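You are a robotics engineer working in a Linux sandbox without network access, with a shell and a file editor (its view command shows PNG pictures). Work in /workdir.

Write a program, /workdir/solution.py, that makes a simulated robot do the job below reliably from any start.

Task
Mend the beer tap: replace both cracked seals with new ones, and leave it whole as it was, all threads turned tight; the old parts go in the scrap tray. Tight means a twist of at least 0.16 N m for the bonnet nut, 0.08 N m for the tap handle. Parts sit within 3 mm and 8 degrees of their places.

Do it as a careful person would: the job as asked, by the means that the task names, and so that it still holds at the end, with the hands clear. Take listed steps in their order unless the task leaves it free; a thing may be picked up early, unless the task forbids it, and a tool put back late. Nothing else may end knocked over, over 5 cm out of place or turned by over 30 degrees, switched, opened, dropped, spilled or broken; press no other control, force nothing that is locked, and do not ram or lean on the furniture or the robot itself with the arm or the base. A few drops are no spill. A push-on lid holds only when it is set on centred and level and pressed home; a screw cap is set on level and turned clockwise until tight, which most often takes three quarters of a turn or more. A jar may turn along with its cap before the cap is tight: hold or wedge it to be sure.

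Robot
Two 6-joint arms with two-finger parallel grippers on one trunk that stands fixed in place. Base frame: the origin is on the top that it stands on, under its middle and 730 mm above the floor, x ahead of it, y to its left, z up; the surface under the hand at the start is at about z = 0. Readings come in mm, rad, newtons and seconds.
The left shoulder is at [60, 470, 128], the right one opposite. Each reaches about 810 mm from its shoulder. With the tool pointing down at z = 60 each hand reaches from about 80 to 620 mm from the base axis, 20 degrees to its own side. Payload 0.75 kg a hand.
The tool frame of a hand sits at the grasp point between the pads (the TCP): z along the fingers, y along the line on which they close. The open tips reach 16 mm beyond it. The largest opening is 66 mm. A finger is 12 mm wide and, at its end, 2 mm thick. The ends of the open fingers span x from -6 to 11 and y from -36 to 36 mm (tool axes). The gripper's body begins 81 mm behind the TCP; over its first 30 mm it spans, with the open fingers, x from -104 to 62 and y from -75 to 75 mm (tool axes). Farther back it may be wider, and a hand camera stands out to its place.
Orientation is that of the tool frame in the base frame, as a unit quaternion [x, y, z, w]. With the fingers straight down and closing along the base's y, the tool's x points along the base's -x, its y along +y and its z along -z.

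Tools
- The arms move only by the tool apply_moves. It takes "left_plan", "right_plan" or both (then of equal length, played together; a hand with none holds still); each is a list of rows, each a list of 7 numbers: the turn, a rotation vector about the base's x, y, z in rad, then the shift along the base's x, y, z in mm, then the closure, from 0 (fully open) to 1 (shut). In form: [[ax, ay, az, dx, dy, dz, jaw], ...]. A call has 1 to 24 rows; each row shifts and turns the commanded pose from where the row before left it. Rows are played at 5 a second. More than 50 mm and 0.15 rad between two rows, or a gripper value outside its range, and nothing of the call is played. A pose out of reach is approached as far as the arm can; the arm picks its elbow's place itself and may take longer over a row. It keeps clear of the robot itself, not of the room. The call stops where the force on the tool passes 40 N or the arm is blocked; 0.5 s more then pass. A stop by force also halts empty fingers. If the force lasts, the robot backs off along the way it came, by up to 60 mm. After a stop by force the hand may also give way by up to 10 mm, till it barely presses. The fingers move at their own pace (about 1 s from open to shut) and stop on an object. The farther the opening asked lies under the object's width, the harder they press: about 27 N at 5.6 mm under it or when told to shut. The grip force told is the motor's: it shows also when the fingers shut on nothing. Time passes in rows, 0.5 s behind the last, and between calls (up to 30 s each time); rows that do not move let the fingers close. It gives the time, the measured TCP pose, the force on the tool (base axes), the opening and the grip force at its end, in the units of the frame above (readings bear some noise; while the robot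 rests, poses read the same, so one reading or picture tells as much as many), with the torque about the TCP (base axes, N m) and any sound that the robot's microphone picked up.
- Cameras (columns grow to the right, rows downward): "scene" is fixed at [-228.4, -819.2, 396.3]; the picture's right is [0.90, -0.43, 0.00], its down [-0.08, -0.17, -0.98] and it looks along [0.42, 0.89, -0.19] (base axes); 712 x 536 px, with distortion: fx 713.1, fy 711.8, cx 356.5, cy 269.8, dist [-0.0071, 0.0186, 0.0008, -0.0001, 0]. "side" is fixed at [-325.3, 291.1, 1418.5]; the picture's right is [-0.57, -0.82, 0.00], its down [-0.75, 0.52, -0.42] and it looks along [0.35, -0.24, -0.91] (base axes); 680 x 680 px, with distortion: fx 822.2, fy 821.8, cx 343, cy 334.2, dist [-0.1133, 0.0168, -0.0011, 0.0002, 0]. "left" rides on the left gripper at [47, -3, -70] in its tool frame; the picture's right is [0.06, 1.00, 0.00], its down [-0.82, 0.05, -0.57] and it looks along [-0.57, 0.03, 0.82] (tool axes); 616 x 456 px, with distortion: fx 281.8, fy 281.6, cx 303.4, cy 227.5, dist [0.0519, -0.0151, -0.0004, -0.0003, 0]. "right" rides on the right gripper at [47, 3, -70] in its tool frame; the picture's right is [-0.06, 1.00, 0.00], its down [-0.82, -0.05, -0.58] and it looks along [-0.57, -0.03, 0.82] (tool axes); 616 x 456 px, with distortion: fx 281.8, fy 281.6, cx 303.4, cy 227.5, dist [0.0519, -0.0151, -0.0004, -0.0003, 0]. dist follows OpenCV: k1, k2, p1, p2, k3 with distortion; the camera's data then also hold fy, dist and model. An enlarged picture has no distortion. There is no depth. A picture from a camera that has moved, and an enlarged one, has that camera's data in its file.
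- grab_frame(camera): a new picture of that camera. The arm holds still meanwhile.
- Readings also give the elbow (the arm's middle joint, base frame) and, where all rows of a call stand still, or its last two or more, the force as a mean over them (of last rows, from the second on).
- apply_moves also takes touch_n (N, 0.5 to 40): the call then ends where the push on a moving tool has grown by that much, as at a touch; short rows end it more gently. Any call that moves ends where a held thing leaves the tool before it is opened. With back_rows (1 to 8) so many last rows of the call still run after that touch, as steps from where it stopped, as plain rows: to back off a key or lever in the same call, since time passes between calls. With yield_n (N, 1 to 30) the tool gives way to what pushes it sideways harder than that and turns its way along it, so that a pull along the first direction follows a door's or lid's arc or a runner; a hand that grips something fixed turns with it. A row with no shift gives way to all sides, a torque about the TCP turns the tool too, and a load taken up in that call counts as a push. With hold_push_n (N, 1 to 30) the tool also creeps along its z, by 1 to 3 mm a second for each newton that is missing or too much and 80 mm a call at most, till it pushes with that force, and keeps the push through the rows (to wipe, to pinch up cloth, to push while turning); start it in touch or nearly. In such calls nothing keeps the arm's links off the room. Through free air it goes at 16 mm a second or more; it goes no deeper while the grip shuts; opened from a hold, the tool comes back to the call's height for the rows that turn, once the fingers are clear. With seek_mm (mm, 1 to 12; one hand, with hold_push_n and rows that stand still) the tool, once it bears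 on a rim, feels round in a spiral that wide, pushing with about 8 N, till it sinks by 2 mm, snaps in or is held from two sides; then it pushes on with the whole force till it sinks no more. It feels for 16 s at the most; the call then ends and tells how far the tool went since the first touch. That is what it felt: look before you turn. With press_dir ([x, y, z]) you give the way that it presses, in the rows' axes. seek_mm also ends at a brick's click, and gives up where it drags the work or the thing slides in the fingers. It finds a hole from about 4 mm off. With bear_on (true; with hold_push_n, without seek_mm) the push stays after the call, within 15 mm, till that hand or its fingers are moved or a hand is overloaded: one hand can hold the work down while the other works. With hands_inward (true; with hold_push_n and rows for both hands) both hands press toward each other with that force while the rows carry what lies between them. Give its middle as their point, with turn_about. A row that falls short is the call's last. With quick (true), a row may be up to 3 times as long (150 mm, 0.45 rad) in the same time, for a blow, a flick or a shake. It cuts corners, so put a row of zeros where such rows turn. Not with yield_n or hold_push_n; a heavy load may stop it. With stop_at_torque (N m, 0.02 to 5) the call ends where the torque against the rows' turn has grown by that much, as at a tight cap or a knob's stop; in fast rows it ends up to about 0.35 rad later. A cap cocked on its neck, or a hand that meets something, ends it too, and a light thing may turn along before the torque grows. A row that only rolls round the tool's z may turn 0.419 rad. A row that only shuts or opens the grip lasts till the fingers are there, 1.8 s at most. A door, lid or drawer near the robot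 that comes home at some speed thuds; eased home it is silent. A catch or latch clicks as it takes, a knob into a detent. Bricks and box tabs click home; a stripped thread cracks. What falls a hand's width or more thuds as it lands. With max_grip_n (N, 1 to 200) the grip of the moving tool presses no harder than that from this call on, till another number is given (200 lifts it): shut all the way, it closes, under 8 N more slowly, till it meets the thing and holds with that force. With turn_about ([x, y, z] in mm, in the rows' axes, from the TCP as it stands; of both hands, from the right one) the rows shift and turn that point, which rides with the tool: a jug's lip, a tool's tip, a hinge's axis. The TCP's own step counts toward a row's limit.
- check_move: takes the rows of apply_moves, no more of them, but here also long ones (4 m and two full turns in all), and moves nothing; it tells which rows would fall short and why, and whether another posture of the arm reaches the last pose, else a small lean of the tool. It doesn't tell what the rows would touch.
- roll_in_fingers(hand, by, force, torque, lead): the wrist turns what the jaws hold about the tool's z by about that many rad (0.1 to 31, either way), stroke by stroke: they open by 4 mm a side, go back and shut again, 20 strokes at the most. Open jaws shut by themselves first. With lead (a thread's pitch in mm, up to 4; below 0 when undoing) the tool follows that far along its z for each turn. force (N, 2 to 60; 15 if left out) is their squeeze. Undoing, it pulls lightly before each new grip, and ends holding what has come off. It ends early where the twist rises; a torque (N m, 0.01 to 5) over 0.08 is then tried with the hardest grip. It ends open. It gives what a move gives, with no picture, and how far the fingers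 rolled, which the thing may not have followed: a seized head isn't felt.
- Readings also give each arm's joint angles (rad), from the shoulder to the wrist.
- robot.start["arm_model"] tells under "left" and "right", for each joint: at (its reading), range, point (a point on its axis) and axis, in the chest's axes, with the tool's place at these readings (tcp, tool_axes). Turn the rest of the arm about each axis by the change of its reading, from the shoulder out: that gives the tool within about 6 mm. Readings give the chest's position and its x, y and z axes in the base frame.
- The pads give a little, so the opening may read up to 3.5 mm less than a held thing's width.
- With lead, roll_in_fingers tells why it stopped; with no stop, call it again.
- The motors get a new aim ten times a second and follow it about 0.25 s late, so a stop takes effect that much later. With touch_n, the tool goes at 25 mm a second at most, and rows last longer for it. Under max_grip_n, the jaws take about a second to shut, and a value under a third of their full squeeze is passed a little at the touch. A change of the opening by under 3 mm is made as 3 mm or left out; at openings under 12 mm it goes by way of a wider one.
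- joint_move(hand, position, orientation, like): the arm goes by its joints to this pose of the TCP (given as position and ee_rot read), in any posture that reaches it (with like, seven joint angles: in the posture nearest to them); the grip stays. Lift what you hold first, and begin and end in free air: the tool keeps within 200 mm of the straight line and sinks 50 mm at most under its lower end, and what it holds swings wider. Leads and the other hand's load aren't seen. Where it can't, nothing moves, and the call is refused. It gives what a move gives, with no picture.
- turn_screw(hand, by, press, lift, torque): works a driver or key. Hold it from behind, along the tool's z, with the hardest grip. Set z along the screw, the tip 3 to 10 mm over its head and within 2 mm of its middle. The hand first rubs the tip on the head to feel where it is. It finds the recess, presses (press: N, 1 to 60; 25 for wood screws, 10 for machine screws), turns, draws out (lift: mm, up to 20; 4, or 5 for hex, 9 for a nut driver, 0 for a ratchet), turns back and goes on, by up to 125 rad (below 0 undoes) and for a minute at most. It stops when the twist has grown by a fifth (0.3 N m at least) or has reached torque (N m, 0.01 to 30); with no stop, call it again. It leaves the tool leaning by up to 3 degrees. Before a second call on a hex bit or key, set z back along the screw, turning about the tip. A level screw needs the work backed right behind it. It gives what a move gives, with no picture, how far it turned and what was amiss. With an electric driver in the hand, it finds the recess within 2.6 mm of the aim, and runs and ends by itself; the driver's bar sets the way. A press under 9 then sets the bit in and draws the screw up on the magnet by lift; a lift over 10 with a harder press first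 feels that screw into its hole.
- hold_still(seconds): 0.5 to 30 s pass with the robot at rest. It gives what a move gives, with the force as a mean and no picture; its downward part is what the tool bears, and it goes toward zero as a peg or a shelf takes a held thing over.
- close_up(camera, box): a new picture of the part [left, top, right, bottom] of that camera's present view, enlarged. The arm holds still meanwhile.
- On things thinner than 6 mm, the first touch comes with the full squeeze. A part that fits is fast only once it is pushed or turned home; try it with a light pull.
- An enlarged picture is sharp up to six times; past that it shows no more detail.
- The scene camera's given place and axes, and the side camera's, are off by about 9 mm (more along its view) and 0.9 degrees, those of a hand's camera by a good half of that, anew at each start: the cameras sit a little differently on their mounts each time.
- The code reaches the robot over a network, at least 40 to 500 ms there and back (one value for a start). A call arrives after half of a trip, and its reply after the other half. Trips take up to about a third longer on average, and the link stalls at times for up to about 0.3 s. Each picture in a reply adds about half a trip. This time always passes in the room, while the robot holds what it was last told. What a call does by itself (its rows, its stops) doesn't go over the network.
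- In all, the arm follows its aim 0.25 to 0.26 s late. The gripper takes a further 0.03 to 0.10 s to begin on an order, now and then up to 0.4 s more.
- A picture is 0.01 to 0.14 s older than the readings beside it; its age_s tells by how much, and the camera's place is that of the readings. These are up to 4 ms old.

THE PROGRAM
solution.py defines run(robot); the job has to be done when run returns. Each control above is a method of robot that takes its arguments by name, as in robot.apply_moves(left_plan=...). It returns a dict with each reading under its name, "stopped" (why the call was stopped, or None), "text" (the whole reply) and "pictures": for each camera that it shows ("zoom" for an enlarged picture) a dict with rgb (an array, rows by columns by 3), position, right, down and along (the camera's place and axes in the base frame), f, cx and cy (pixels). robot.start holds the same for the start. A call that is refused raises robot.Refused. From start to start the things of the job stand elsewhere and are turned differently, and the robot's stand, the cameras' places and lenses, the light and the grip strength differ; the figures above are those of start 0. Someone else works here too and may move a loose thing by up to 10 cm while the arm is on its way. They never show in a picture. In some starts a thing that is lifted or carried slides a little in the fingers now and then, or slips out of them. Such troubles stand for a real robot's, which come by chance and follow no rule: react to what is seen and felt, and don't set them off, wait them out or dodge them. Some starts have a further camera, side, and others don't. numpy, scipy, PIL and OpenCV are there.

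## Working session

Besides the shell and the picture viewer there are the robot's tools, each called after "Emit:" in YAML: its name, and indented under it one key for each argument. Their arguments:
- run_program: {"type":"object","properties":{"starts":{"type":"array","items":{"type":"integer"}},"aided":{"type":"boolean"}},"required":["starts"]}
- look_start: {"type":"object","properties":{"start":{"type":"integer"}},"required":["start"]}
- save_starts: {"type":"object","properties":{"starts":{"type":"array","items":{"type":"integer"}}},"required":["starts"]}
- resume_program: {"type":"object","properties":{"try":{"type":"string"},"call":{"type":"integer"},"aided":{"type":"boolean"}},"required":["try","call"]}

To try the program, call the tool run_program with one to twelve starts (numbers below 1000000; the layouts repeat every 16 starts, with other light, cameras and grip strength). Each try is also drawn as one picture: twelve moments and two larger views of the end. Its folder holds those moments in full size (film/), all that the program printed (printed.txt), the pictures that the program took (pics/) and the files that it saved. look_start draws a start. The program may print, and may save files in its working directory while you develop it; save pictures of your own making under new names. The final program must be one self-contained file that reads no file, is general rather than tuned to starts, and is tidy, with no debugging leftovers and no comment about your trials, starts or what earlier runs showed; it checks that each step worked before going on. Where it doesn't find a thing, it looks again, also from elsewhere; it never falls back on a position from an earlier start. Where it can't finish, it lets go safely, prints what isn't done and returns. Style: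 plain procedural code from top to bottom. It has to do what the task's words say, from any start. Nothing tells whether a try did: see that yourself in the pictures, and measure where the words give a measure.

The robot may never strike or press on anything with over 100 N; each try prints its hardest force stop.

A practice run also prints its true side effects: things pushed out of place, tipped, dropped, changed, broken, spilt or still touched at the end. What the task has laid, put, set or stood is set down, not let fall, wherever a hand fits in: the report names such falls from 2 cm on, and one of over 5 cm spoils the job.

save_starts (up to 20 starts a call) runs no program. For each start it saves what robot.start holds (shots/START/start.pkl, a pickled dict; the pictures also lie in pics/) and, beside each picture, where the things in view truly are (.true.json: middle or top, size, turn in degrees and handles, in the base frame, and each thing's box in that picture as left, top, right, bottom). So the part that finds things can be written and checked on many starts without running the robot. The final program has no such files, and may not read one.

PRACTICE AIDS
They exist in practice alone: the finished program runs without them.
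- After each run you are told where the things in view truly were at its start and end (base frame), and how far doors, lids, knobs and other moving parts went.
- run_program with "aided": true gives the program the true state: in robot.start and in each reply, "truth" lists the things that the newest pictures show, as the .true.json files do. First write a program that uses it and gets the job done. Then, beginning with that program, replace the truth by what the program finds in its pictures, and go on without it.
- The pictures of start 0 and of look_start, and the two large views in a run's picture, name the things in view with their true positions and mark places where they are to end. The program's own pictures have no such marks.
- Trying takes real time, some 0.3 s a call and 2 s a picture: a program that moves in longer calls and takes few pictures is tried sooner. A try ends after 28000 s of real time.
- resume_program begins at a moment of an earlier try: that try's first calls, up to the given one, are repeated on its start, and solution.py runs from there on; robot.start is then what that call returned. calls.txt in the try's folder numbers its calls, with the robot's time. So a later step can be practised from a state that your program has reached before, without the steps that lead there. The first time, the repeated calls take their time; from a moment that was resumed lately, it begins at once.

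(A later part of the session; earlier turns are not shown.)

```bash
cd /workdir && cat src/d_arm.py src/f_plan.py
```

```text
# ---------------------------------------------------------------- arms
UPPER_ARM, FOREARM, WRIST, LONGEST = 305.94, 300.0, 199.7, 599.0
WIDEST = 66.0
SLACK = 12  # how far friction lets a hand hang under the height it is sent to
MOST_LAG = np.array([8, 8, 14, 0.06, 0.06, 0.03])


def make_hand(robot, name, side):
    """A hand's true pose is the read one, shifted and twisted. Its command runs ahead of the read one by lag."""
    lens = robot.start["pictures"][name]
    return SimpleNamespace(name=name, side=side, shoulder=np.array([60, side * 470.0, 128]), shift=np.zeros(3), twist=np.eye(3),
                           lag=np.zeros(6), jaw=0.0, held=None, grip=None, f=lens["f"], centre=np.array([lens["cx"], lens["cy"]]),
                           size=np.array(lens["rgb"].shape[1::-1]), gains=None, mount=None, calibrated=False)


def joints_for(hand, T):
    """Waist, shoulder, elbow, forearm roll, wrist pitch and wrist roll that put the tool at T."""
    w = T[:3, 3] - WRIST * T[:3, 2] - hand.shoulder
    waist = np.arctan2(w[1], w[0])
    elbow = np.arccos(np.clip((w @ w - UPPER_ARM ** 2 - FOREARM ** 2) / (2 * UPPER_ARM * FOREARM), -1, 1))
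    shoulder = np.arctan2(norm(w[:2]), w[2]) - np.arctan2(FOREARM * np.sin(elbow), UPPER_ARM + FOREARM * np.cos(elbow))
    M = (rot(waist * Z) @ rot((shoulder + elbow) * Y)).T @ T[:3, :3]
    return np.array([waist, shoulder, elbow, np.arctan2(M[1, 2], M[0, 2]), np.arccos(M[2, 2]), np.arctan2(M[2, 1], -M[2, 0])])


def true_pose(hand):
    return frame(hand.read[:3, 3] + hand.shift, hand.twist @ hand.read[:3, :3])


def as_read(hand, T):
    return frame(T[:3, 3] - hand.shift, hand.twist.T @ T[:3, :3])


def in_reach(hand, T, elbow=0.3):
    q = joints_for(hand, as_read(hand, T))
    past_mast = hand.side * q[0] > -np.pi / 2 or hand.side * T[1, 3] > 100
    return past_mast and elbow < q[2] < 2.6 and 0.5 < q[4] < 2.12 and abs(q[5]) < 2.95


def lean_and_yaw(hand, T):
    """Split a tool orientation as tool_pose builds it, with the yaw that keeps the wrist inside its range."""
    lean = turn_between(-Z, T[:3, 2])
    y = rot(-lean) @ T[:3, 1]
    middle = joints_for(hand, T)[0]
    return lean, middle + wrap(np.arctan2(-y[0], y[1]) - middle)


def poses_between(hand, a, b, stride):
    """Poses along the straight way from a to b, the last one being b."""
    (lean_a, yaw_a), (lean_b, yaw_b) = lean_and_yaw(hand, a), lean_and_yaw(hand, b)
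    turn = norm(lean_b - lean_a) + abs(yaw_b - yaw_a)
    n = int(max(norm(b[:3, 3] - a[:3, 3]) / stride, turn / 0.14)) + 1
    return [tool_pose(a[:3, 3] + t * (b[:3, 3] - a[:3, 3]), yaw_a + t * (yaw_b - yaw_a), lean_a + t * (lean_b - lean_a))
            for t in np.arange(1, n + 1) / n]


def take_readings(job, reply):
    for hand in job.hands:
        hand.read = frame(reply[hand.name + "_position"], Rotation.from_quat(reply[hand.name + "_ee_rot"]).as_matrix())
        hand.gap, hand.squeeze = reply[hand.name + "_finger_gap"], reply[hand.name + "_finger_force"]
        hand.push, hand.moment = reply[hand.name + "_wrist_force"][2], reply[hand.name + "_moment"][2]
        if reply.get("stopped"):
            hand.aim = hand.read
        if hand.held:
            hand.held.pose = true_pose(hand) @ inv(hand.grip)


def play(job, hand, aims, **options):
    """Command these poses one after the other. Returns why the arm was stopped, or None.

    A soft seal can set off the alarm for a lost load while it is still gripped: the move then goes on.
    """
    while aims:
        chunk, aims = aims[:24], aims[24:]
        rows = [[*rotvec(b[:3, :3] @ a[:3, :3].T).tolist(), *(b[:3, 3] - a[:3, 3]).tolist(), float(hand.jaw)]
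                for a, b in zip([hand.aim] + chunk, chunk)]
        reply = job.robot.apply_moves(**{hand.name + "_plan": rows}, **options)
        hand.aim = chunk[-1]
        take_readings(job, reply)
        if reply["stopped"] or "out of reach" in reply["text"]:
            note("STOP", hand.name, reply["stopped"] or [k + v for k, v in reply.items() if "reach" in k])  # DEV
            hand.aim = hand.read
            alarm = re.search(r"row (\d+) \((\w+) hand\): the held thing left the tool", reply["text"])
            if not alarm:
                return reply["stopped"] or "out of reach"
            loser = job.hands[alarm[2] == "right"]
            if loser.held and (loser.gap < loser.held.width - 7 or loser.squeeze < 0.5):
                part, loser.held = loser.held, None
                raise Trouble(f"the {part.name} has slipped out of the fingers")
            left_over = chunk[min(int(alarm[1]), len(chunk) - 1):]
            aims = poses_between(hand, hand.aim, left_over[0], 15) + left_over[1:] + aims
    return None


def aim_for(hand, T):
    """The command that brings the tool to a true pose, or as near as the arm stretches. The straighter the arm, the more it sags."""
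    sag = np.interp(joints_for(hand, T)[2], [0.7, 1.6], [9, 1])
    aim = frame(T[:3, 3] - hand.shift + hand.lag[:3] + sag * Z, rot(hand.lag[3:]) @ hand.twist.T @ T[:3, :3])
    arm = aim[:3, 3] - WRIST * aim[:3, 2] - hand.shoulder
    return frame(-max(norm(arm) - LONGEST, 0) * unit(arm)) @ aim


def sent_pose(hand):
    """The true pose that the present command stands for."""
    return hand.aim @ inv(aim_for(hand, true_pose(hand))) @ true_pose(hand)


def steer(job, hand, targets, stride=40, **options):
    """Go along straight lines through true poses, and come to rest."""
    aims = [hand.aim]
    for target in targets:
        aims += poses_between(hand, aims[-1], aim_for(hand, target), stride)
    return play(job, hand, aims[1:] + aims[-1:], **options)


def settle(job, hand, target, tip=0.0, within=0.6):
    """Come down on a pose in free air, again and again, till the point that lies tip along the tool's z is right over its place.

    Friction lets the joints stick anywhere near their aim: each approach shakes them loose, and its miss corrects the next.
    """
    outward = unit([*(target[:2, 3] - hand.shoulder[:2]), 0])
    above, lag = raised(target, 22) @ frame(R=rot(target[:3, :3].T @ (0.02 * outward))), hand.lag
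    for attempt in range(12):
        steer(job, hand, [above, above, raised(target, 8), target], 7.5)
        now = true_pose(hand)
        error = np.r_[target[:3, 3] - now[:3, 3], rotvec(target[:3, :3] @ now[:3, :3].T)]
        hand.lag = np.clip(hand.lag + error - 0.5 * np.clip(error, -2, 2), -MOST_LAG, MOST_LAG)
        miss = carry(target, tip * Z) - carry(now, tip * Z)
        if max(norm(miss[:2]), abs(miss[2]) / 2.5) < within * (1 + attempt / 12):
            break
        if hand.push > 15 and miss[2] < -2:
            hand.lag = lag
            raise Trouble(f"the {hand.name} hand bears on something")
    audit(job, hand)  # DEV
    note("   settled", attempt, miss, "lag", hand.lag[:3], np.degrees(hand.lag[3:]), "elbow", joints_for(hand, hand.read)[2], np.degrees(rotvec(target[:3, :3] @ now[:3, :3].T)))  # DEV
    if max(norm(miss[:2]), abs(miss[2]) / 2.5) > 2 * within + 2:
        raise Trouble(f"the {hand.name} hand doesn't get where it is sent")


def open_jaws(job, hand, gap):
    hand.jaw, hand.held = 1 - min(gap / WIDEST, 1), None
    play(job, hand, [hand.aim] * 2, max_grip_n=200)


def shut_jaws(job, hand):
    hand.jaw = 1.0
    for _ in range(6):
        before = hand.gap
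        play(job, hand, [hand.aim] * 2, max_grip_n=30)
        if before - hand.gap < 0.4:
            break


def squeeze_felt(job, hand):
    forces = []
    for _ in range(3):
        play(job, hand, [hand.aim])
        forces.append(hand.squeeze)
    return np.mean(forces)


def pinch(job, hand, seal, pose):
    """Close on a seal only as far as it takes to hold it, so that it keeps its shape. The jaws land only roughly where they are sent.

    A cracked seal comes off its seat best in a grip in which it hardly gives, so that is tried for first.
    """
    gap = seal.width - 3.6
    for attempt in range(-8 if seal in job.old and seal in job.fitted else 0, 6):
        open_jaws(job, hand, seal.width + 8)
        if not -2.5 < true_pose(hand)[2, 3] - pose[2, 3] < 1:
            settle(job, hand, pose, seal.pad[2])
        open_jaws(job, hand, gap)
        force, give = squeeze_felt(job, hand), seal.width - hand.gap
        note("   pinch", gap, hand.gap, force, true_pose(hand)[2, 3] - pose[2, 3])  # DEV
        holds = force > 3 and give < 2.6 if attempt < 0 else force > 1.4 and give < 4.8
        if holds and give > -0.3 and true_pose(hand)[2, 3] - pose[2, 3] < 1.8:
            break
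        if attempt >= 0 and not holds:
            gap += 0.5 if force > 1.4 else -0.5


def swing_to(job, hand, target):
    """A move by the joints, after which the commanded pose is known exactly."""
    aim = aim_for(hand, target)
    take_readings(job, job.robot.joint_move(hand=hand.name, position=aim[:3, 3].tolist(),
                                            orientation=Rotation.from_matrix(aim[:3, :3]).as_quat().tolist()))
    hand.aim = aim


# ---------------------------------------------------------------- planning
SPINS = np.radians(np.arange(0, 360, 15))
UPRIGHT, LEANS, STEEP = (0,), np.radians([0, 8, -8, 16, -16, 24, -24, 32, -32]), np.radians([45, -45, 35, -35, 55, -55, 65, -65])
DRAW = 23  # how far a closing finger draws a ring
HARD = 22  # the cost from which a grip is better avoided


def clearance(job, hand, poses, gap, skip=(), load=np.zeros((0, 3))):
    """How near the gripper, at each of these poses and with the points load in it, comes to anything."""
    body = np.vstack([gripper_points(gap), load])
    points = np.array([carry(T, body) for T in poses])
    nearest = 5 * points[..., 2].min(1)
    others = [make_gripper(true_pose(other)) for other in job.hands if other is not hand and other.held and other.parked]
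    for thing in [job.tap, job.leaflet, job.tray, job.block, job.robot_body] + job.parts + others:
        if thing not in skip:
            local = carry(inv(thing.pose), points)
            nearest = np.min([nearest] + [box_distance(box, local).min(1) for box in thing.bounds], 0)
    return nearest


def grip_on(part, spin, lean):
    """The tool's pose in a part's frame, spun about the part's axis and leant about the line on which the fingers close."""
    return frame(part.hold * Z, rot(spin * Z) @ rot(lean * Y) @ np.diag([-1.0, 1, -1])) @ frame(-np.array(part.pad))


def is_tipped(part):
    return tilt_of(part.pose) > 0.9


def opening_for(part):
    return part.width + 16


def pose_costs(job, hand, part, poses, rise, gap=None):
    """How unfit each tool pose is for working on a part from rise mm above: infinite if out of reach or blocked."""
    costs = np.full(len(poses), np.inf)
    fit = [i for i, T in enumerate(poses) if in_reach(hand, T) and in_reach(hand, raised(T, rise))]
    if fit:
        room = np.min([clearance(job, hand, [raised(poses[i], h) for i in fit], gap or opening_for(part), [part]) for h in (0, 15, rise)], 0)
        for i, free in zip(fit, room):
            elbow = joints_for(hand, as_read(hand, raised(poses[i], rise + 2 * SLACK)))[2]
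            lean, yaw = lean_and_yaw(hand, poses[i])
            if free > 2.5:
                failures = sum(norm(T[:3, 3] - poses[i][:3, 3]) < 10 and norm(rotvec(T[:3, :3].T @ poses[i][:3, :3])) < 0.2 for T in job.failed)
                strain = 8 * max(0.7 - elbow, 0) + 20 * max(elbow - 2.35, 0)
                costs[i] = 30 / min(free, 15) + strain + 7 * norm(lean) + 0.3 * abs(wrap(yaw)) + 4 * failures
    return costs


def rise_for(job, part, pose):
    """How far a part at this pose has to be lifted to come clear."""
    if norm(pose[:2, 3] - job.tap.pose[:2, 3]) > 10:
        return 45
    tops = [outline_points(thing)[:, 2].max() for thing in [job.tap] + job.fitted if thing is not part]
    return max(max(tops) - pose[2, 3] - part.bounds[0][0, 2] + 18, 35)


def is_screened(things, eye, point):
    ray = np.linspace(point, eye, 60)[5:] + 8 * np.array([X, -X, Y, -Y])[:, None]
    return any(is_inside(thing, ray).any() for thing in things)


def best_grip(job, hand, part, goals, leans):
    """The grip that keeps a part in sight and suits both where it lies and, spun as need be, one of its goals. Returns it with its cost.

    The lever is best gripped in line with its blade, which has the least room that way: it can't swivel across the pads.
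    """
    best, screens = (None, np.inf), [thing for thing in [job.tap] + job.parts if thing is not part and part not in job.fitted]
    for lean in leans:
        grips = [grip_on(part, spin, lean) for spin in SPINS]
        costs = pose_costs(job, hand, part, [part.pose @ grip for grip in grips], rise_for(job, part, part.pose))
        costs += 6 * np.abs(np.cos(SPINS)) * (part is job.lever)
        for i in np.flatnonzero(costs < best[1]):
            costs[i] += 25 * is_screened(screens, (raised(part.pose @ grips[i], 35) @ hand.mount)[:3, 3], middle_of(part) + 5 * Z)
        if goals and costs.min() < best[1]:
            costs += pose_costs(job, hand, part, [goal @ grip for goal in goals for grip in grips], rise_for(job, part, goals[0])).min()
        if costs.min() < best[1]:
            best = grips[costs.argmin()], costs.min()
    return best


def best_nudge(job, hand, ring):
    """The tool's pose in a ring's frame from which one closing finger can best shift it to where there is room, and the cost.

    That finger stands in the bore of a lying ring, and before the top of one that stands on its rim.
    """
    if is_tipped(ring):
        spins = np.arctan2(ring.pose[1, 2], ring.pose[0, 2]) + np.radians([90, -90, 75, -75, 105, -105])
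        level, aside, drawn = frame(middle_of(ring) + 2 * Z), WIDEST / 2 - 14, 0
    else:
        spins, level, aside, drawn = SPINS, frame(middle_of(ring) - Z), WIDEST / 2 + 1, DRAW
    ways = [(level @ grip_on(ring, spin, lean), side * Y) for spin, lean, side in product(spins, LEANS[:7], (-1, 1))]
    costs = sum(pose_costs(job, hand, ring, [T @ frame(far * way) for T, way in ways], 45, WIDEST) for far in (aside, aside + drawn)) / 2
    T, way = ways[costs.argmin()]
    return inv(ring.pose) @ T @ frame(aside * way), costs.min()


def best_goal(job, hand, goals):
    """The first goal at which the hand can well put the held part, or else the best, spun about its axis to suit the hand."""
    best = None, np.inf
    for goal in goals:
        spun = [goal @ frame(R=rot(spin * Z)) for spin in SPINS]
        costs = pose_costs(job, hand, hand.held, [T @ hand.grip for T in spun], rise_for(job, hand.held, goal))
        if costs.min() < best[1]:
            best = spun[costs.argmin()], costs.min()
        if best[1] < 5 + 7 * tilt_of(hand.grip @ frame(R=rot(np.pi * X))):
            break
    if best[0] is None:
        raise Trouble(f"there is no way to bring the {hand.held.name} to its place")
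    return best[0]


def lookout(job, hand, point, screens, asides=(0, 45)):
    """A clear pose near a point from which a hand's camera sees it past all of the screens; or None."""
    outward = np.cross(unit([*(point[:2] - hand.shoulder[:2]), 0]), Z)
    for lean, further, aside in sorted(product((0, 0.35, 0.7), (0, 50, 100, 150), asides), key=lambda way: np.dot(way, [200, 1, 1])):
        poses = [tool_pose(point, yaw, lean * outward) @ frame([-aside, 0, -60 - further]) for yaw in sorted(wrap(SPINS[::2]), key=abs)]
        poses = [T for T in poses if in_reach(hand, T, 0.5)]
        for T, room in zip(poses, clearance(job, hand, poses, WIDEST) if poses else ()):
            if room > 15 and not is_screened(screens, (T @ hand.mount)[:3, 3], point):
                return T
    return None


def free_spots(job, part, hands, near):
    """Poses on bare table at which each of these hands has room to work on a part: near a point, but not beside a cramped seal."""
    cells, bare = TABLE[::4, ::4].reshape(-1, 3), job.bare[::4, ::4].ravel()
    room = np.min([bare + 20, norm(cells - job.tap.pose[:3, 3]) - 50, cells[:, 0] - 55], 0)
    for thing in [job.tap, job.leaflet, job.tray, job.block] + [other for other in job.parts if other is not part]:
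        distance = np.min([box_distance(box, carry(inv(thing.pose), cells + 10 * Z)) for box in thing.bounds], 0)
        room = np.minimum(room, distance - 12 * (thing in job.parts or thing is job.leaflet))
    cramped = [seal for seal in job.new if seal is not part and seal not in job.fitted and norm(middle_of(seal) - job.tap.pose[:3, 3]) < 120]
    crowding = sum(np.maximum(160 - norm(cells - middle_of(seal)), 0) for seal in cramped)
    order = np.argsort(norm(cells[:, :2] - near[:2]) - 4 * np.minimum(room, 60) + 3 * crowding)
    for cell in cells[order[room[order] > 42]]:
        poses = [frame(cell) @ grip_on(part, spin, 0) for spin in SPINS[::2]]
        if all(pose_costs(job, hand, part, poses, 45).min() < 7 for hand in hands):
            yield frame(cell)


def tray_spots(job):
    return [job.tray.pose @ frame([x, y, 4]) for y in (0, 12, -12) for x in (19, -19, 32, -32)
            if all(norm(carry(job.tray.pose, [x, y, 9]) - middle_of(part)) > 33 for part in job.parts)]


def routes(hand, here, target):
    """Ways from one pose to another, as the corners between them: ever higher, and ever wider around the mast, turning early or late."""
    for bulge in (None, 50 * X, 100 * X, 60 * hand.side * Y, 150 * X, 120 * hand.side * Y):
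        for height in np.arange(min(here[2, 3], target[2, 3]), 370, 15):
            a, b = (raised(end, max(height - end[2, 3], 0)) for end in (here, target))
            if bulge is None:
                yield [a, b]
            else:
                t = np.clip(a[1, 3] / (a[1, 3] - b[1, 3] + 1e-9), 0.2, 0.8) if bulge[0] else 0.5
                yield from ([a, frame(a[:3, 3] + t * (b[:3, 3] - a[:3, 3]) + bulge, end[:3, :3]), b] for end in (b, a))


def travel(job, hand, target):
    """Go up, across and down to a pose, no higher than it takes to stay clear. The other hand makes way first.

    Into a narrow place the hand goes down slowly, after a look at the tap.
    """
    for other in job.hands:
        if other is not hand and not other.parked:
            park(job, other)
    here, best = true_pose(hand), None
    load = carry(inv(here), outline_points(hand.held)) if hand.held else np.zeros((0, 3))
    for route in routes(hand, here, target):
        poses = route[:1] + [T for a, b in zip(route, route[1:]) for T in poses_between(hand, a, b, 15)]
        places = np.array(poses)[:, :2, 3]
        enough = np.minimum(20, 2.5 + 0.3 * np.minimum(norm(places - places[0]), norm(places - places[-1])))
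        spare = clearance(job, hand, [raised(T, -SLACK) for T in poses], hand.gap, [hand.held], load) - enough
        merit = min(spare.min(), 0) - 100 * np.mean([not in_reach(hand, T, 0.25) for T in poses])
        if best is None or merit > best[0] + 1:
            best = merit, route
        if merit > -1:
            break
    route = best[1]
    note("   travel", hand.name, target[:3, 3], "via", np.array(route)[:, 2, 3], "merit", best[0])  # DEV
    hand.parked = False
    straight_up = raised(sent_pose(hand), route[0][2, 3] - here[2, 3])
    if route[-1][2, 3] > target[2, 3] + 10 and clearance(job, hand, [target], hand.gap, [hand.held], load)[0] < 12:
        stopped = steer(job, hand, [straight_up, straight_up] + route[1:])
        sight_tap(job, hand)
        stopped = stopped or steer(job, hand, [route[-1], route[-1], target], 8)
    else:
        stopped = steer(job, hand, [straight_up, straight_up] + route[1:] + [route[-1], target])
    if stopped:
        raise Trouble(f"the {hand.name} arm was stopped on its way: {stopped}")


def park(job, hand):
    travel(job, hand, tool_pose([230, hand.side * 360, 200], 0))
    hand.parked = True
```

```bash
cd /workdir && cat src/e_see.py
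```

```text
# ---------------------------------------------------------------- seeing
TABLE_COLOUR = np.array([165, 135, 95])


def cover(view, points, margin, hidden=1):
    """Mark the part of a view that these points span as hidden, or as not hidden."""
    hull = cv2.convexHull(pixels(view, points).astype(np.int32))
    cv2.fillConvexPoly(view.hidden, hull, hidden)
    cv2.polylines(view.hidden, [hull], True, hidden, int(2 * margin * view.f / 100) + 1)


def cover_fingers(view, hand):
    for side in (-1, 1):
        cover(view, carry(true_pose(hand), finger_points(hand.gap, side)), 0.5)


def table_colour(rgb):
    """The commonest warm hue in the part of a hand's picture that its fingers leave free."""
    colours = cv2.GaussianBlur(rgb, (0, 0), 2)[:len(rgb) // 3:3, ::3].reshape(-1, 3) + 1.0
    hues = np.log(colours[:, :2] / colours[:, 2:])
    hue = np.median(hues[(hues[:, 0] > 0.25) & (hues[:, 0] < 1.1) & (colours[:, 0] > 50)], 0)
    return np.median(colours[norm(hues - hue) < 0.15], 0)


def take_view(job, hand, points=None, margin=12):
    """A picture from a hand's camera, enlarged around some points. Its channels are brightness, warmth and redness."""
    take_readings(job, job.robot.hold_still(seconds=0.5))
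    middle, half = hand.size / 2, hand.size / 2
    if points is not None:
        uv = pixels(SimpleNamespace(pose=true_pose(hand) @ hand.mount, f=hand.f, centre=hand.centre), points)
        low, high = np.clip(uv.min(0) - margin, 0, hand.size), np.clip(uv.max(0) + margin, 0, hand.size)
        half = half * np.clip(np.max((high - low) / hand.size), 0.2, 1)
        middle = np.clip((low + high) / 2, half, hand.size - half)
    pic = job.robot.close_up(camera=hand.name, box=[int(v) for v in (*(middle - half), *(middle + half))])["pictures"]["zoom"]
    return as_view(hand, pic)


def as_view(hand, pic):
    if hand.mount is None:
        u, _, vt = np.linalg.svd(np.column_stack([pic["right"], pic["down"], pic["along"]]))
        hand.mount = inv(hand.read) @ frame(pic["position"], u @ vt)
        hand.gains = TABLE_COLOUR / table_colour(pic["rgb"])
    r, g, b = cv2.split(cv2.GaussianBlur((pic["rgb"] * hand.gains).astype(np.float32), (0, 0), 0.8))
    view = SimpleNamespace(pose=true_pose(hand) @ hand.mount, f=pic["f"], centre=np.array([pic["cx"], pic["cy"]]),
                           channels=cv2.merge([(r + g + b) / 280, 2 * (r - b) / (r + b + 30), 2 * (r - g) / (r + g + 30)]),
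                           hidden=np.zeros(r.shape, np.uint8), hand=hand, read=hand.read)
    cover_fingers(view, hand)
    view.rgb = np.clip(pic["rgb"] * hand.gains, 0, 255).astype(np.uint8)  # DEV
    return view


def calibrate_camera(job, hand):
    """Find how the camera truly sits on its hand, from the open fingers in its picture. Tells whether they were made out."""
    view, tool = take_view(job, hand), true_pose(hand)
    view.hidden[:] = 0
    edges = finger_edges(hand.gap)
    starts = [T for farther in (-16, -8, 0, 8, 16) for T in slide_edges(view, frame(farther * view.pose[:3, 2]) @ tool, edges, 16)]
    fits = [fit_edges(view, T, edges, tool, [0.008] * 3 + [6] * 3, hand.mount[:3, 3], (16, 10, 6, 4, 2, 1.5, 1.5)) for T in starts]
    T, share, _ = max(fits, key=lambda fit: fit[1])
    note("   camera", share, (inv(tool) @ T)[:3, 3])  # DEV
    if share < 0.85:
        return False
    hand.mount = inv(T) @ view.pose
    return True


def is_placed(thing):
    return thing.pose is not NOWHERE


def outline_points(thing):
    return carry(thing.pose, np.vstack([corners(box) for box in thing.bounds]))


def shaded(view, things):
    """The same view with these things hidden."""
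    view = SimpleNamespace(**{**vars(view), "hidden": view.hidden.copy()})
    for thing in filter(is_placed, things):
        for box in thing.bounds:
            cover(view, carry(thing.pose, corners(box)), 1.5)
    return view


def assembly(pose, parts):
    """The tap as one thing with these parts in their seats."""
    tap = make_tap(pose)
    return make("tap", pose, tap.lathes + [(part.lathes[0][0], frame(part.seat * Z)) for part in parts], tap.blocks, tap.lines)


def fit_thing(view, thing, others, spread, pivot, slide, squash=1.0):
    """Fit a thing, squashed along its y, to a view from where it is thought to be. Returns its pose, and the share and number of edges found."""
    view.call = thing, [Thing(**vars(o)) for o in others], spread, pivot, slide, squash  # DEV
    moved, shape = Thing(**vars(thing)), np.where(np.arange(10) == 1, squash, 1)
    edges = seen_edges(view, moved, others) * shape
    if len(edges) < 15:
        return thing.pose, 0.0, 0
    fits = []
    for start in slide_edges(view, thing.pose, edges, slide)[:1 if slide < 5 else 3]:
        moved.pose = fit_edges(view, start, edges, thing.pose, spread, pivot, (20, 12, 8, 5)[slide < 10:])[0]
        fits.append(fit_edges(view, moved.pose, seen_edges(view, moved, others) * shape, thing.pose, spread, pivot, (5, 3, 2, 1.5)))
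        if fits[-1][1] > 0.75:
            break
    else:
        fits.append(fit_edges(view, thing.pose, edges, thing.pose, spread, pivot, (5, 3, 2, 1.5)))
    best = max(fits, key=lambda fit: fit[1]); fit_edges(view, best[0], seen_edges(view, Thing(**{**vars(thing), "pose": best[0]}), others) * shape, best[0], play_of(1e-4, 1e-3), pivot, (1.5,))  # DEV
    return max(fits, key=lambda fit: fit[1])


def correct_by_tap(job, view, loose=1.0):
    """Learn from the tap in a view where that camera, and so its hand, truly is. Tells whether the tap was seen."""
    tcp = (inv(job.tap.pose) @ view.pose @ inv(view.hand.mount))[:3, 3]
    T, share, count = fit_thing(view, assembly(job.tap.pose, job.fitted), [part for part in job.parts if part not in job.fitted],
                                loose * np.array([0.015] * 3 + [3] * 3), tcp, 8 * loose)
    keep(view, "tap %.2f %d" % (share, count), assembly(job.tap.pose, job.fitted), T, [p.name for p in job.fitted])  # DEV
    note("   tap", view.hand.name, round(share, 2), count, carry(job.tap.pose @ inv(T), carry(job.tap.pose, tcp)) - carry(job.tap.pose, tcp), np.degrees(rotvec(job.tap.pose[:3, :3] @ T[:3, :3].T)))  # DEV
    if share < (0.65 if count > 130 else 0.7) or count < 60:
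        return False
    adopt(view, job.tap.pose @ inv(T) @ view.pose)
    return True


def sight_tap(job, hand):
    """Correct a hand's pose by the tap, if its camera has enough of the tap before it."""
    tap = assembly(job.tap.pose, job.fitted)
    blind = SimpleNamespace(pose=true_pose(hand) @ hand.mount, f=hand.f, centre=hand.centre, hidden=np.zeros(hand.size[::-1], np.uint8))
    cover_fingers(blind, hand)
    points = carry(tap.pose, seen_edges(blind, tap)[:, :3])
    points = points[in_view(blind, pixels(blind, points))]
    if len(points) < 100:
        return False
    view = take_view(job, hand, points)
    return correct_by_tap(job, view) or correct_by_tap(job, view, 3)


def fit_part(job, view, part, start, spread, squash=1.0):
    """Fit a part that lies within about spread of the pose start. Returns its pose and the share of its edges that were found."""
    others = [job.tap] + [other for other in job.parts if other is not part]
    T, share, count = fit_thing(view, Thing(**{**vars(part), "pose": start}), others, spread, part.hold * Z, 2.5 * max(spread), squash)
    return T, share * (count >= 20)


def play_of(tilt, shift):
    return [tilt, tilt, 0.001, shift, shift, shift]


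def sight_part(job, hand, part, spread):
    """Take a close look at a part where it is thought to be, and correct its pose. Tells whether it is there."""
    view = take_view(job, hand, outline_points(part), 8 + 6 * max(spread))
    T, share = fit_part(job, view, part, part.pose, spread)
    keep(view, "%s %.2f" % (part.name, share), part, T)  # DEV
    note("   part", part.name, round(share, 2), T[:3, 3] - part.pose[:3, 3], np.degrees(turn_between(part.pose[:3, 2], T[:3, 2])))  # DEV
    if share < part.least_share:
        return False
    part.pose = T
    return True


def sight_askew(job, hand, part):
    """Tell whether a part is on the tap, straight or askew to any side, and correct its pose. In doubt, only a new seal counts as askew."""
    seat = raised(job.tap.pose, part.seat)
    view = take_view(job, hand, carry(seat, corners(part.bounds[0])), 24)
    starts = [seat] + [seat @ on_table(0, 0, yaw) @ part.askew for yaw in np.arange(8) * np.pi / 4]
    fits = [fit_part(job, view, part, start, play_of(0.02, 1)) for start in starts]
    part.pose = max(fits, key=lambda fit: fit[1] + (0.3 if part in job.new else -1) * tilt_of(fit[0]))[0]
    share = max(share for _, share in fits)
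    fit_part(job, view, part, part.pose, play_of(0.01, 0.2)); keep(view, "askew %.2f" % share, part, part.pose)  # DEV
    note("   askew", part.name, np.array([f[1] for f in fits]) * 100, part.pose[:3, 3] - seat[:3, 3], np.degrees(tilt_of(part.pose)))  # DEV
    return share > part.least_share


def clasp(hand, part):
    """Note that the hand now holds this part. The pads have drawn it into the plane between them."""
    P = inv(true_pose(hand)) @ part.pose
    R = rot(turn_between(P[:3, 2], P[:3, 2] * [1, 0, 1])) @ P[:3, :3]
    hand.held, hand.grip = part, inv(frame(carry(P, part.hold * Z) * [1, 0, 1], R) @ frame(-part.hold * Z))


def likely_holds(view, part, pose):
    """The poses, slid and swivelled in the xz plane of this one, at which a part's edges best match a view."""
    shifts = np.array(list(product(range(-9, 10), [0], range(-12, 13))))
    hold, found = frame(part.hold * Z), []
    for swivel in np.arange(-12, 13) * 0.05:
        T = pose @ hold @ frame(R=rot(swivel * Y)) @ inv(hold)
        edges = carry_edges(T, seen_edges(view, Thing(**{**vars(part), "pose": T})))
        uv = pixels(view, edges[:, :3] + (shifts @ T[:3, :3].T)[:, None])
        scores = edge_scores(view, uv, place_edges(view, edges)[1], edges[:, 9], view.f / 250) - 0.003 * norm(shifts)
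        found.append((scores.max(), T @ frame(shifts[scores.argmax()])))
    return [T for _, T in sorted(found, key=lambda match: -match[0])[:6]]


def fit_held(job, view, part, pose):
    squashes = (0.88, 0.84, 0.92, 0.96, 1) if part.soft else (1,)
    fits = [fit_part(job, view, part, pose, [0.015, 0.05, 0.001, 3, 0.6, 3], squash) for squash in squashes]
    if max(share for _, share in fits) < 0.8:
        fits += [fit_part(job, view, part, start, [0.015, 0.04, 0.001, 1.2, 0.6, 1.2], squash)
                 for start in likely_holds(view, part, pose) for squash in squashes]
    T, share = max(fits, key=lambda fit: fit[1])  # DEV
    fit_part(job, view, part, T, play_of(0.01, 0.2), squashes[int(np.argmax([f[1] for f in fits])) % len(squashes)]); keep(view, "held %.2f" % share, part, T); view.n = len(fits)  # DEV
    return max(fits, key=lambda fit: fit[1])


def sight_held(job, hand, margin):
    """Correct how the held part sits in the fingers, which let it slide and swivel only along their faces. Tells whether it was seen."""
    part = hand.held
    view = take_view(job, hand, outline_points(part), margin)
    if part is job.lever:
        cover(view, carry(true_pose(hand), corners(np.array([[-8, -3.3, -22], [6, 3.3, 0]]))), 0, 0)
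    spin = frame(R=rot(np.arctan2(-hand.grip[0, 1], hand.grip[1, 1]) * Z))
    T, share = fit_held(job, view, part, part.pose @ spin)
    if share > 0.55:
        part.pose = T @ inv(spin)
        hand.grip = inv(part.pose) @ true_pose(hand)
    note("   in hand", round(share, 2), view.n, inv(hand.grip)[:3, 3], np.degrees(turn_between(-Z, inv(hand.grip)[:3, 2])))  # DEV
    return share > 0.55


def surface_at(job, point):
    """The height of what a loose part would rest on here: the table, the tap's plate, the block or the tray's floor."""
    heights = [top for thing, top in ((job.tap, 8), (job.block, 15), (job.tray, 4))
               if box_distance(thing.blocks[0], carry(inv(thing.pose), [*point[:2], 0.1]) * [1, 1, 0]) <= 0 and is_placed(thing)]
    return max(heights, default=0)


def middle_of(part):
    return carry(part.pose, part.bounds[0].mean(0))


def lowest_point(part, pose):
    """The point of a turned part that lies lowest; of a level one, the middle of its underside."""
    axis = pose[:3, 2]
    downhill = unit(axis * axis[2] - Z) * (abs(axis[2]) < 0.99)
    return min((pose[:3, 3] + z * axis + r * downhill for r, z, _, _ in part.lathes[0][0]), key=lambda point: point[2])


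def rest(job, hand, part):
    """Put a loose part, just seen, on what bears it. What it seemed to be above or below is an error of the hand's readings."""
    axis = part.pose[:3, 2]
    if abs(axis[2]) > 0.99:
        part.pose = frame(part.pose[:3, 3], rot(turn_between(axis, Z * np.sign(axis[2]))) @ part.pose[:3, :3])
    lowest = lowest_point(part, part.pose)
    rise = surface_at(job, lowest) - lowest[2]
    rise = np.clip(rise if abs(axis[2]) > 0.99 else min(rise, -lowest[2], key=abs), -8, 8)
    part.pose, hand.shift = raised(part.pose, rise), hand.shift + rise * Z


def resting_poses(job, part, view, uv):
    """The ways in which a part may lie with its middle at a pixel of a view."""
    for tilt in part.tilts:
        for yaw in np.radians(np.arange(0, 360, 30)) if 0 < tilt < np.pi else [0]:
            T = frame(R=rot(yaw * Z) @ rot(tilt * Y)) @ frame(-part.bounds[0].mean(0))
            lowest = lowest_point(part, T)
            height = surface_at(job, on_plane(view, uv, -lowest[2]) + lowest) - lowest[2]
            yield frame(on_plane(view, uv, height)) @ T


def sight_loose(job, hand, part):
    """Find a loose part near where it is thought to be, however it lies. Tells whether it is there."""
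    view = take_view(job, hand, middle_of(part) + 1.4 * (outline_points(part) - middle_of(part)), 50)
    T, share = fit_part(job, view, part, part.pose, play_of(0.1, 4))
    shares = [share]  # DEV
    if share < 0.8:
        spots = [spot for spot in spots_of(job, [view], part) if norm(spot - middle_of(part)) < 60]
        starts = resting_poses(job, part, view, pixels(view, min(spots, key=lambda spot: norm(spot - middle_of(part))))) if spots else []
        fits = [fit_part(job, view, part, start, play_of(0.2, 4)) for start in starts]
        shares += [f[1] for f in fits]  # DEV
        T, share = max([(T, share)] + fits, key=lambda fit: fit[1] - 0.03 * tilt_of(fit[0]))
    fit_part(job, view, part, T, play_of(0.01, 0.2)); keep(view, "loose %.2f" % share, part, T)  # DEV
    note("   loose", part.name, round(share, 2), T[:3, 3], round(np.degrees(tilt_of(T))), "".join(str(min(int(10 * s), 9)) for s in shares))  # DEV
    taken = [norm(middle_of(other) - carry(T, part.bounds[0].mean(0))) < 8 for other in job.parts if other is not part and other.looks == part.looks]
    if share < 0.5 or any(taken):
        return False
    part.pose = T
    rest(job, hand, part)
    return True


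# ---------------------------------------------------------------- the table from above
CELL = 2.5
TABLE = np.stack(np.meshgrid(np.arange(-120, 560, CELL), np.arange(-480, 480, CELL), [0], indexing="ij"), -1)[:, :, 0]


def from_above(view, height):
    """A view's channels on a level plane, their change along x and y, and where that plane is seen."""
    points = TABLE + height * Z
    uv = pixels(view, points)
    seen = in_view(view, uv, 1) & (carry(inv(view.pose), points)[..., 2] > 30)
    flat = cv2.GaussianBlur(sample(view.channels, uv), (0, 0), 0.8)
    return flat, 4 * np.array(np.gradient(flat, axis=(0, 1))), cv2.erode(seen.astype(np.uint8), np.ones((5, 5))) > 0


def find_outline(views, edges, yaws):
    """The place and turn on the table at which a level outline of straight edges fits the views best, and how well."""
    maps = [from_above(view, edges[0, 2]) for view in views]
    slope = sum(change * seen[..., None] for _, change, seen in maps) / np.maximum(sum(seen for _, _, seen in maps), 1)[..., None]
    size = int(norm(edges[:, :2]).max() / CELL) + 2
    best = (frame(), -1.0)
    for yaw in yaws:
        turned, score = carry_edges(on_table(0, 0, yaw), edges), 0
        for out in np.unique(turned[:, 6:], axis=0):
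            kernel = np.zeros((2 * size + 1,) * 2, np.float32)
            cells = np.round(turned[np.all(turned[:, 6:] == out, 1), :2] / CELL).astype(int) + size
            np.add.at(kernel, tuple(cells.T), 1 / len(edges))
            evidence = np.clip(response(out[0] * slope[0] + out[1] * slope[1], out[3]) / 0.25, -0.3, 1)
            score = score + cv2.filter2D(evidence.astype(np.float32), -1, kernel, borderType=cv2.BORDER_CONSTANT)
        if score.max() > best[1]:
            best = on_table(*TABLE.reshape(-1, 3)[score.argmax(), :2], yaw), score.max()
    return best


def find_tap(job, views):
    """Find the tap in views that were taken before anything was known, and correct their poses by it. Tells whether it was found."""
    sightings = []
    for view in views:
        plate, score = find_outline([view], rectangle(-60, 60, 60, 6, GREY, CELL), np.radians(np.arange(0, 90, 5)))
        if score > 0.35:
            fits = [fit_thing(view, assembly(plate @ on_table(0, 0, yaw) @ frame(-25 * X), job.fitted), [], [0.06] * 3 + [15] * 3, 25 * X, 10)
                    for yaw in np.arange(4) * np.pi / 2]
            T, share, count = max(fits, key=lambda fit: fit[1] * fit[2])
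            view.q = share, count, score, [round(f[1], 2) for f in fits]  # DEV
            if share > 0.75 and count > 100 and tilt_of(T) < 0.15:
                sightings.append((count, view, inv(T) @ view.pose))
    if not sightings:
        return False
    best = max(sightings, key=lambda sighting: sighting[0])
    sightings = [s for s in sightings if abs(heading(s[1].pose @ inv(s[2]) @ best[2] @ inv(best[1].pose))) < 0.3]
    marks = [[0, 0, 0], [40, 0, 0], [0, 40, 0]]
    seen = np.vstack([carry(camera @ inv(view.hand.mount), marks) for _, view, camera in sightings]) @ [1, 1j, 0]
    read = np.vstack([carry(view.read, marks) for _, view, _ in sightings]) @ [1, 1j, 0]
    yaw = np.angle(np.vdot(seen - seen.mean(), read - read.mean()))
    place = read.mean() - np.exp(1j * yaw) * seen.mean()
    job.tap = make_tap(on_table(place.real, place.imag, yaw))
    for _, view, camera in sorted(sightings, key=lambda sighting: sighting[0]):
        adopt(view, job.tap.pose @ camera)
    return True


def adopt(view, camera):
    """Take this as the true pose of the view's camera, and learn from it how its hand's readings err."""
    tool = camera @ inv(view.hand.mount)
    view.pose, view.hand.shift, view.hand.twist = camera, tool[:3, 3] - view.read[:3, 3], tool[:3, :3] @ view.read[:3, :3].T


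def find_tray(views):
    pose, score = find_outline(views, rectangle(-65, 65, 50, 24, RED, CELL), np.radians(np.arange(0, 180, 5)))
    return pose if score > 0.45 else None


def on_plane(view, uv, height):
    ray = view.pose[:3, :3] @ [*((uv - view.centre) / view.f), 1]
    return view.pose[:3, 3] + ray * (height - view.pose[2, 3]) / min(ray[2], -0.05)


def spots_of(job, views, part):
    """Places on the table where something of a part's colour shows that is no other known thing; first where most views show it in its size."""
    known = [job.leaflet] + [other for other in job.parts if other is not part and (part.looks != RED or other.looks == RED)]
    if part.looks == DARK:
        known += [job.robot_body, Thing(pose=job.tap.pose, bounds=job.tap.bounds[1:])]
    if part.looks == SHINY:
        known += [job.robot_body, job.tap, job.block, job.tray]
    size, spots = part.width * max(part.width, np.ptp(part.bounds[0][:, 2])), []
    for view in views:
        brightness, warmth, redness = cv2.split(view.channels)
        like = {RED: (redness > 0.55) & (redness > 0.7 * warmth), DARK: (brightness < 0.5) & (redness < 0.55),
                SHINY: (brightness > 0.3) & (warmth < 0.3)}[part.looks] & (shaded(view, known).hidden == 0)
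        _, _, stats, centres = cv2.connectedComponentsWithStats(cv2.morphologyEx(like.astype(np.uint8), cv2.MORPH_CLOSE, np.ones((5, 5))))
        for area, uv in zip(stats[1:, cv2.CC_STAT_AREA], centres[1:]):
            point = on_plane(view, uv, 8)
            area = area * (carry(inv(view.pose), point)[2] / view.f) ** 2
            if 40 < area < 5 * size and np.all((point > TABLE[0, 0])[:2] & (point < TABLE[-1, -1])[:2]):
                spots.append((min(area / size, size / area), point))
    places = []
    for _, point in sorted(spots, key=lambda spot: -spot[0] - sum(likeness for likeness, other in spots if norm(other - spot[1]) < 16)):
        if all(norm(point - place) > 23 for place in places):
            places.append(point)
    return places


def bare_table(views):
    """For each cell of the table, how far around it bare table has been seen."""
    bare = np.zeros(TABLE.shape[:2], bool)
    for view in views:
        flat, change, seen = from_above(view, 0)
        bare |= seen & (np.abs(flat[..., 1] - 0.5) < 0.25) & (flat[..., 0] > 0.45) & (norm(norm(change).T).T < 0.22)
    return CELL * cv2.distanceTransform(bare.astype(np.uint8), cv2.DIST_L2, 5)


def map_table(job, views):
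    """Place the leaflet, the tray and the block, and note where the table is bare."""
    clear = [shaded(view, [job.tap] + job.parts) for view in views]
    edge, score = find_outline(clear, line((0, -210, 2), (0, 210, 2), -X, GREY, 168), np.radians(np.arange(-45, 46, 1.5)))
    job.dbg = [score]  # DEV
    if score > 0.3:
        job.leaflet.pose = edge @ frame(R=rot(0.63 * Y))
    tray = find_tray([shaded(view, [job.leaflet]) for view in views])
    if tray is not None:
        job.tray.pose = tray
    clear = [shaded(view, [job.leaflet, job.tray, job.robot_body]) for view in clear]
    block, score = find_outline(clear, rectangle(-60, 60, 32.5, 15, ANY, CELL), np.radians(np.arange(0, 180, 5)))
    job.dbg += [score]  # DEV
    if score > 0.3:
        job.block.pose = block
    job.bare = bare_table(clear)
```

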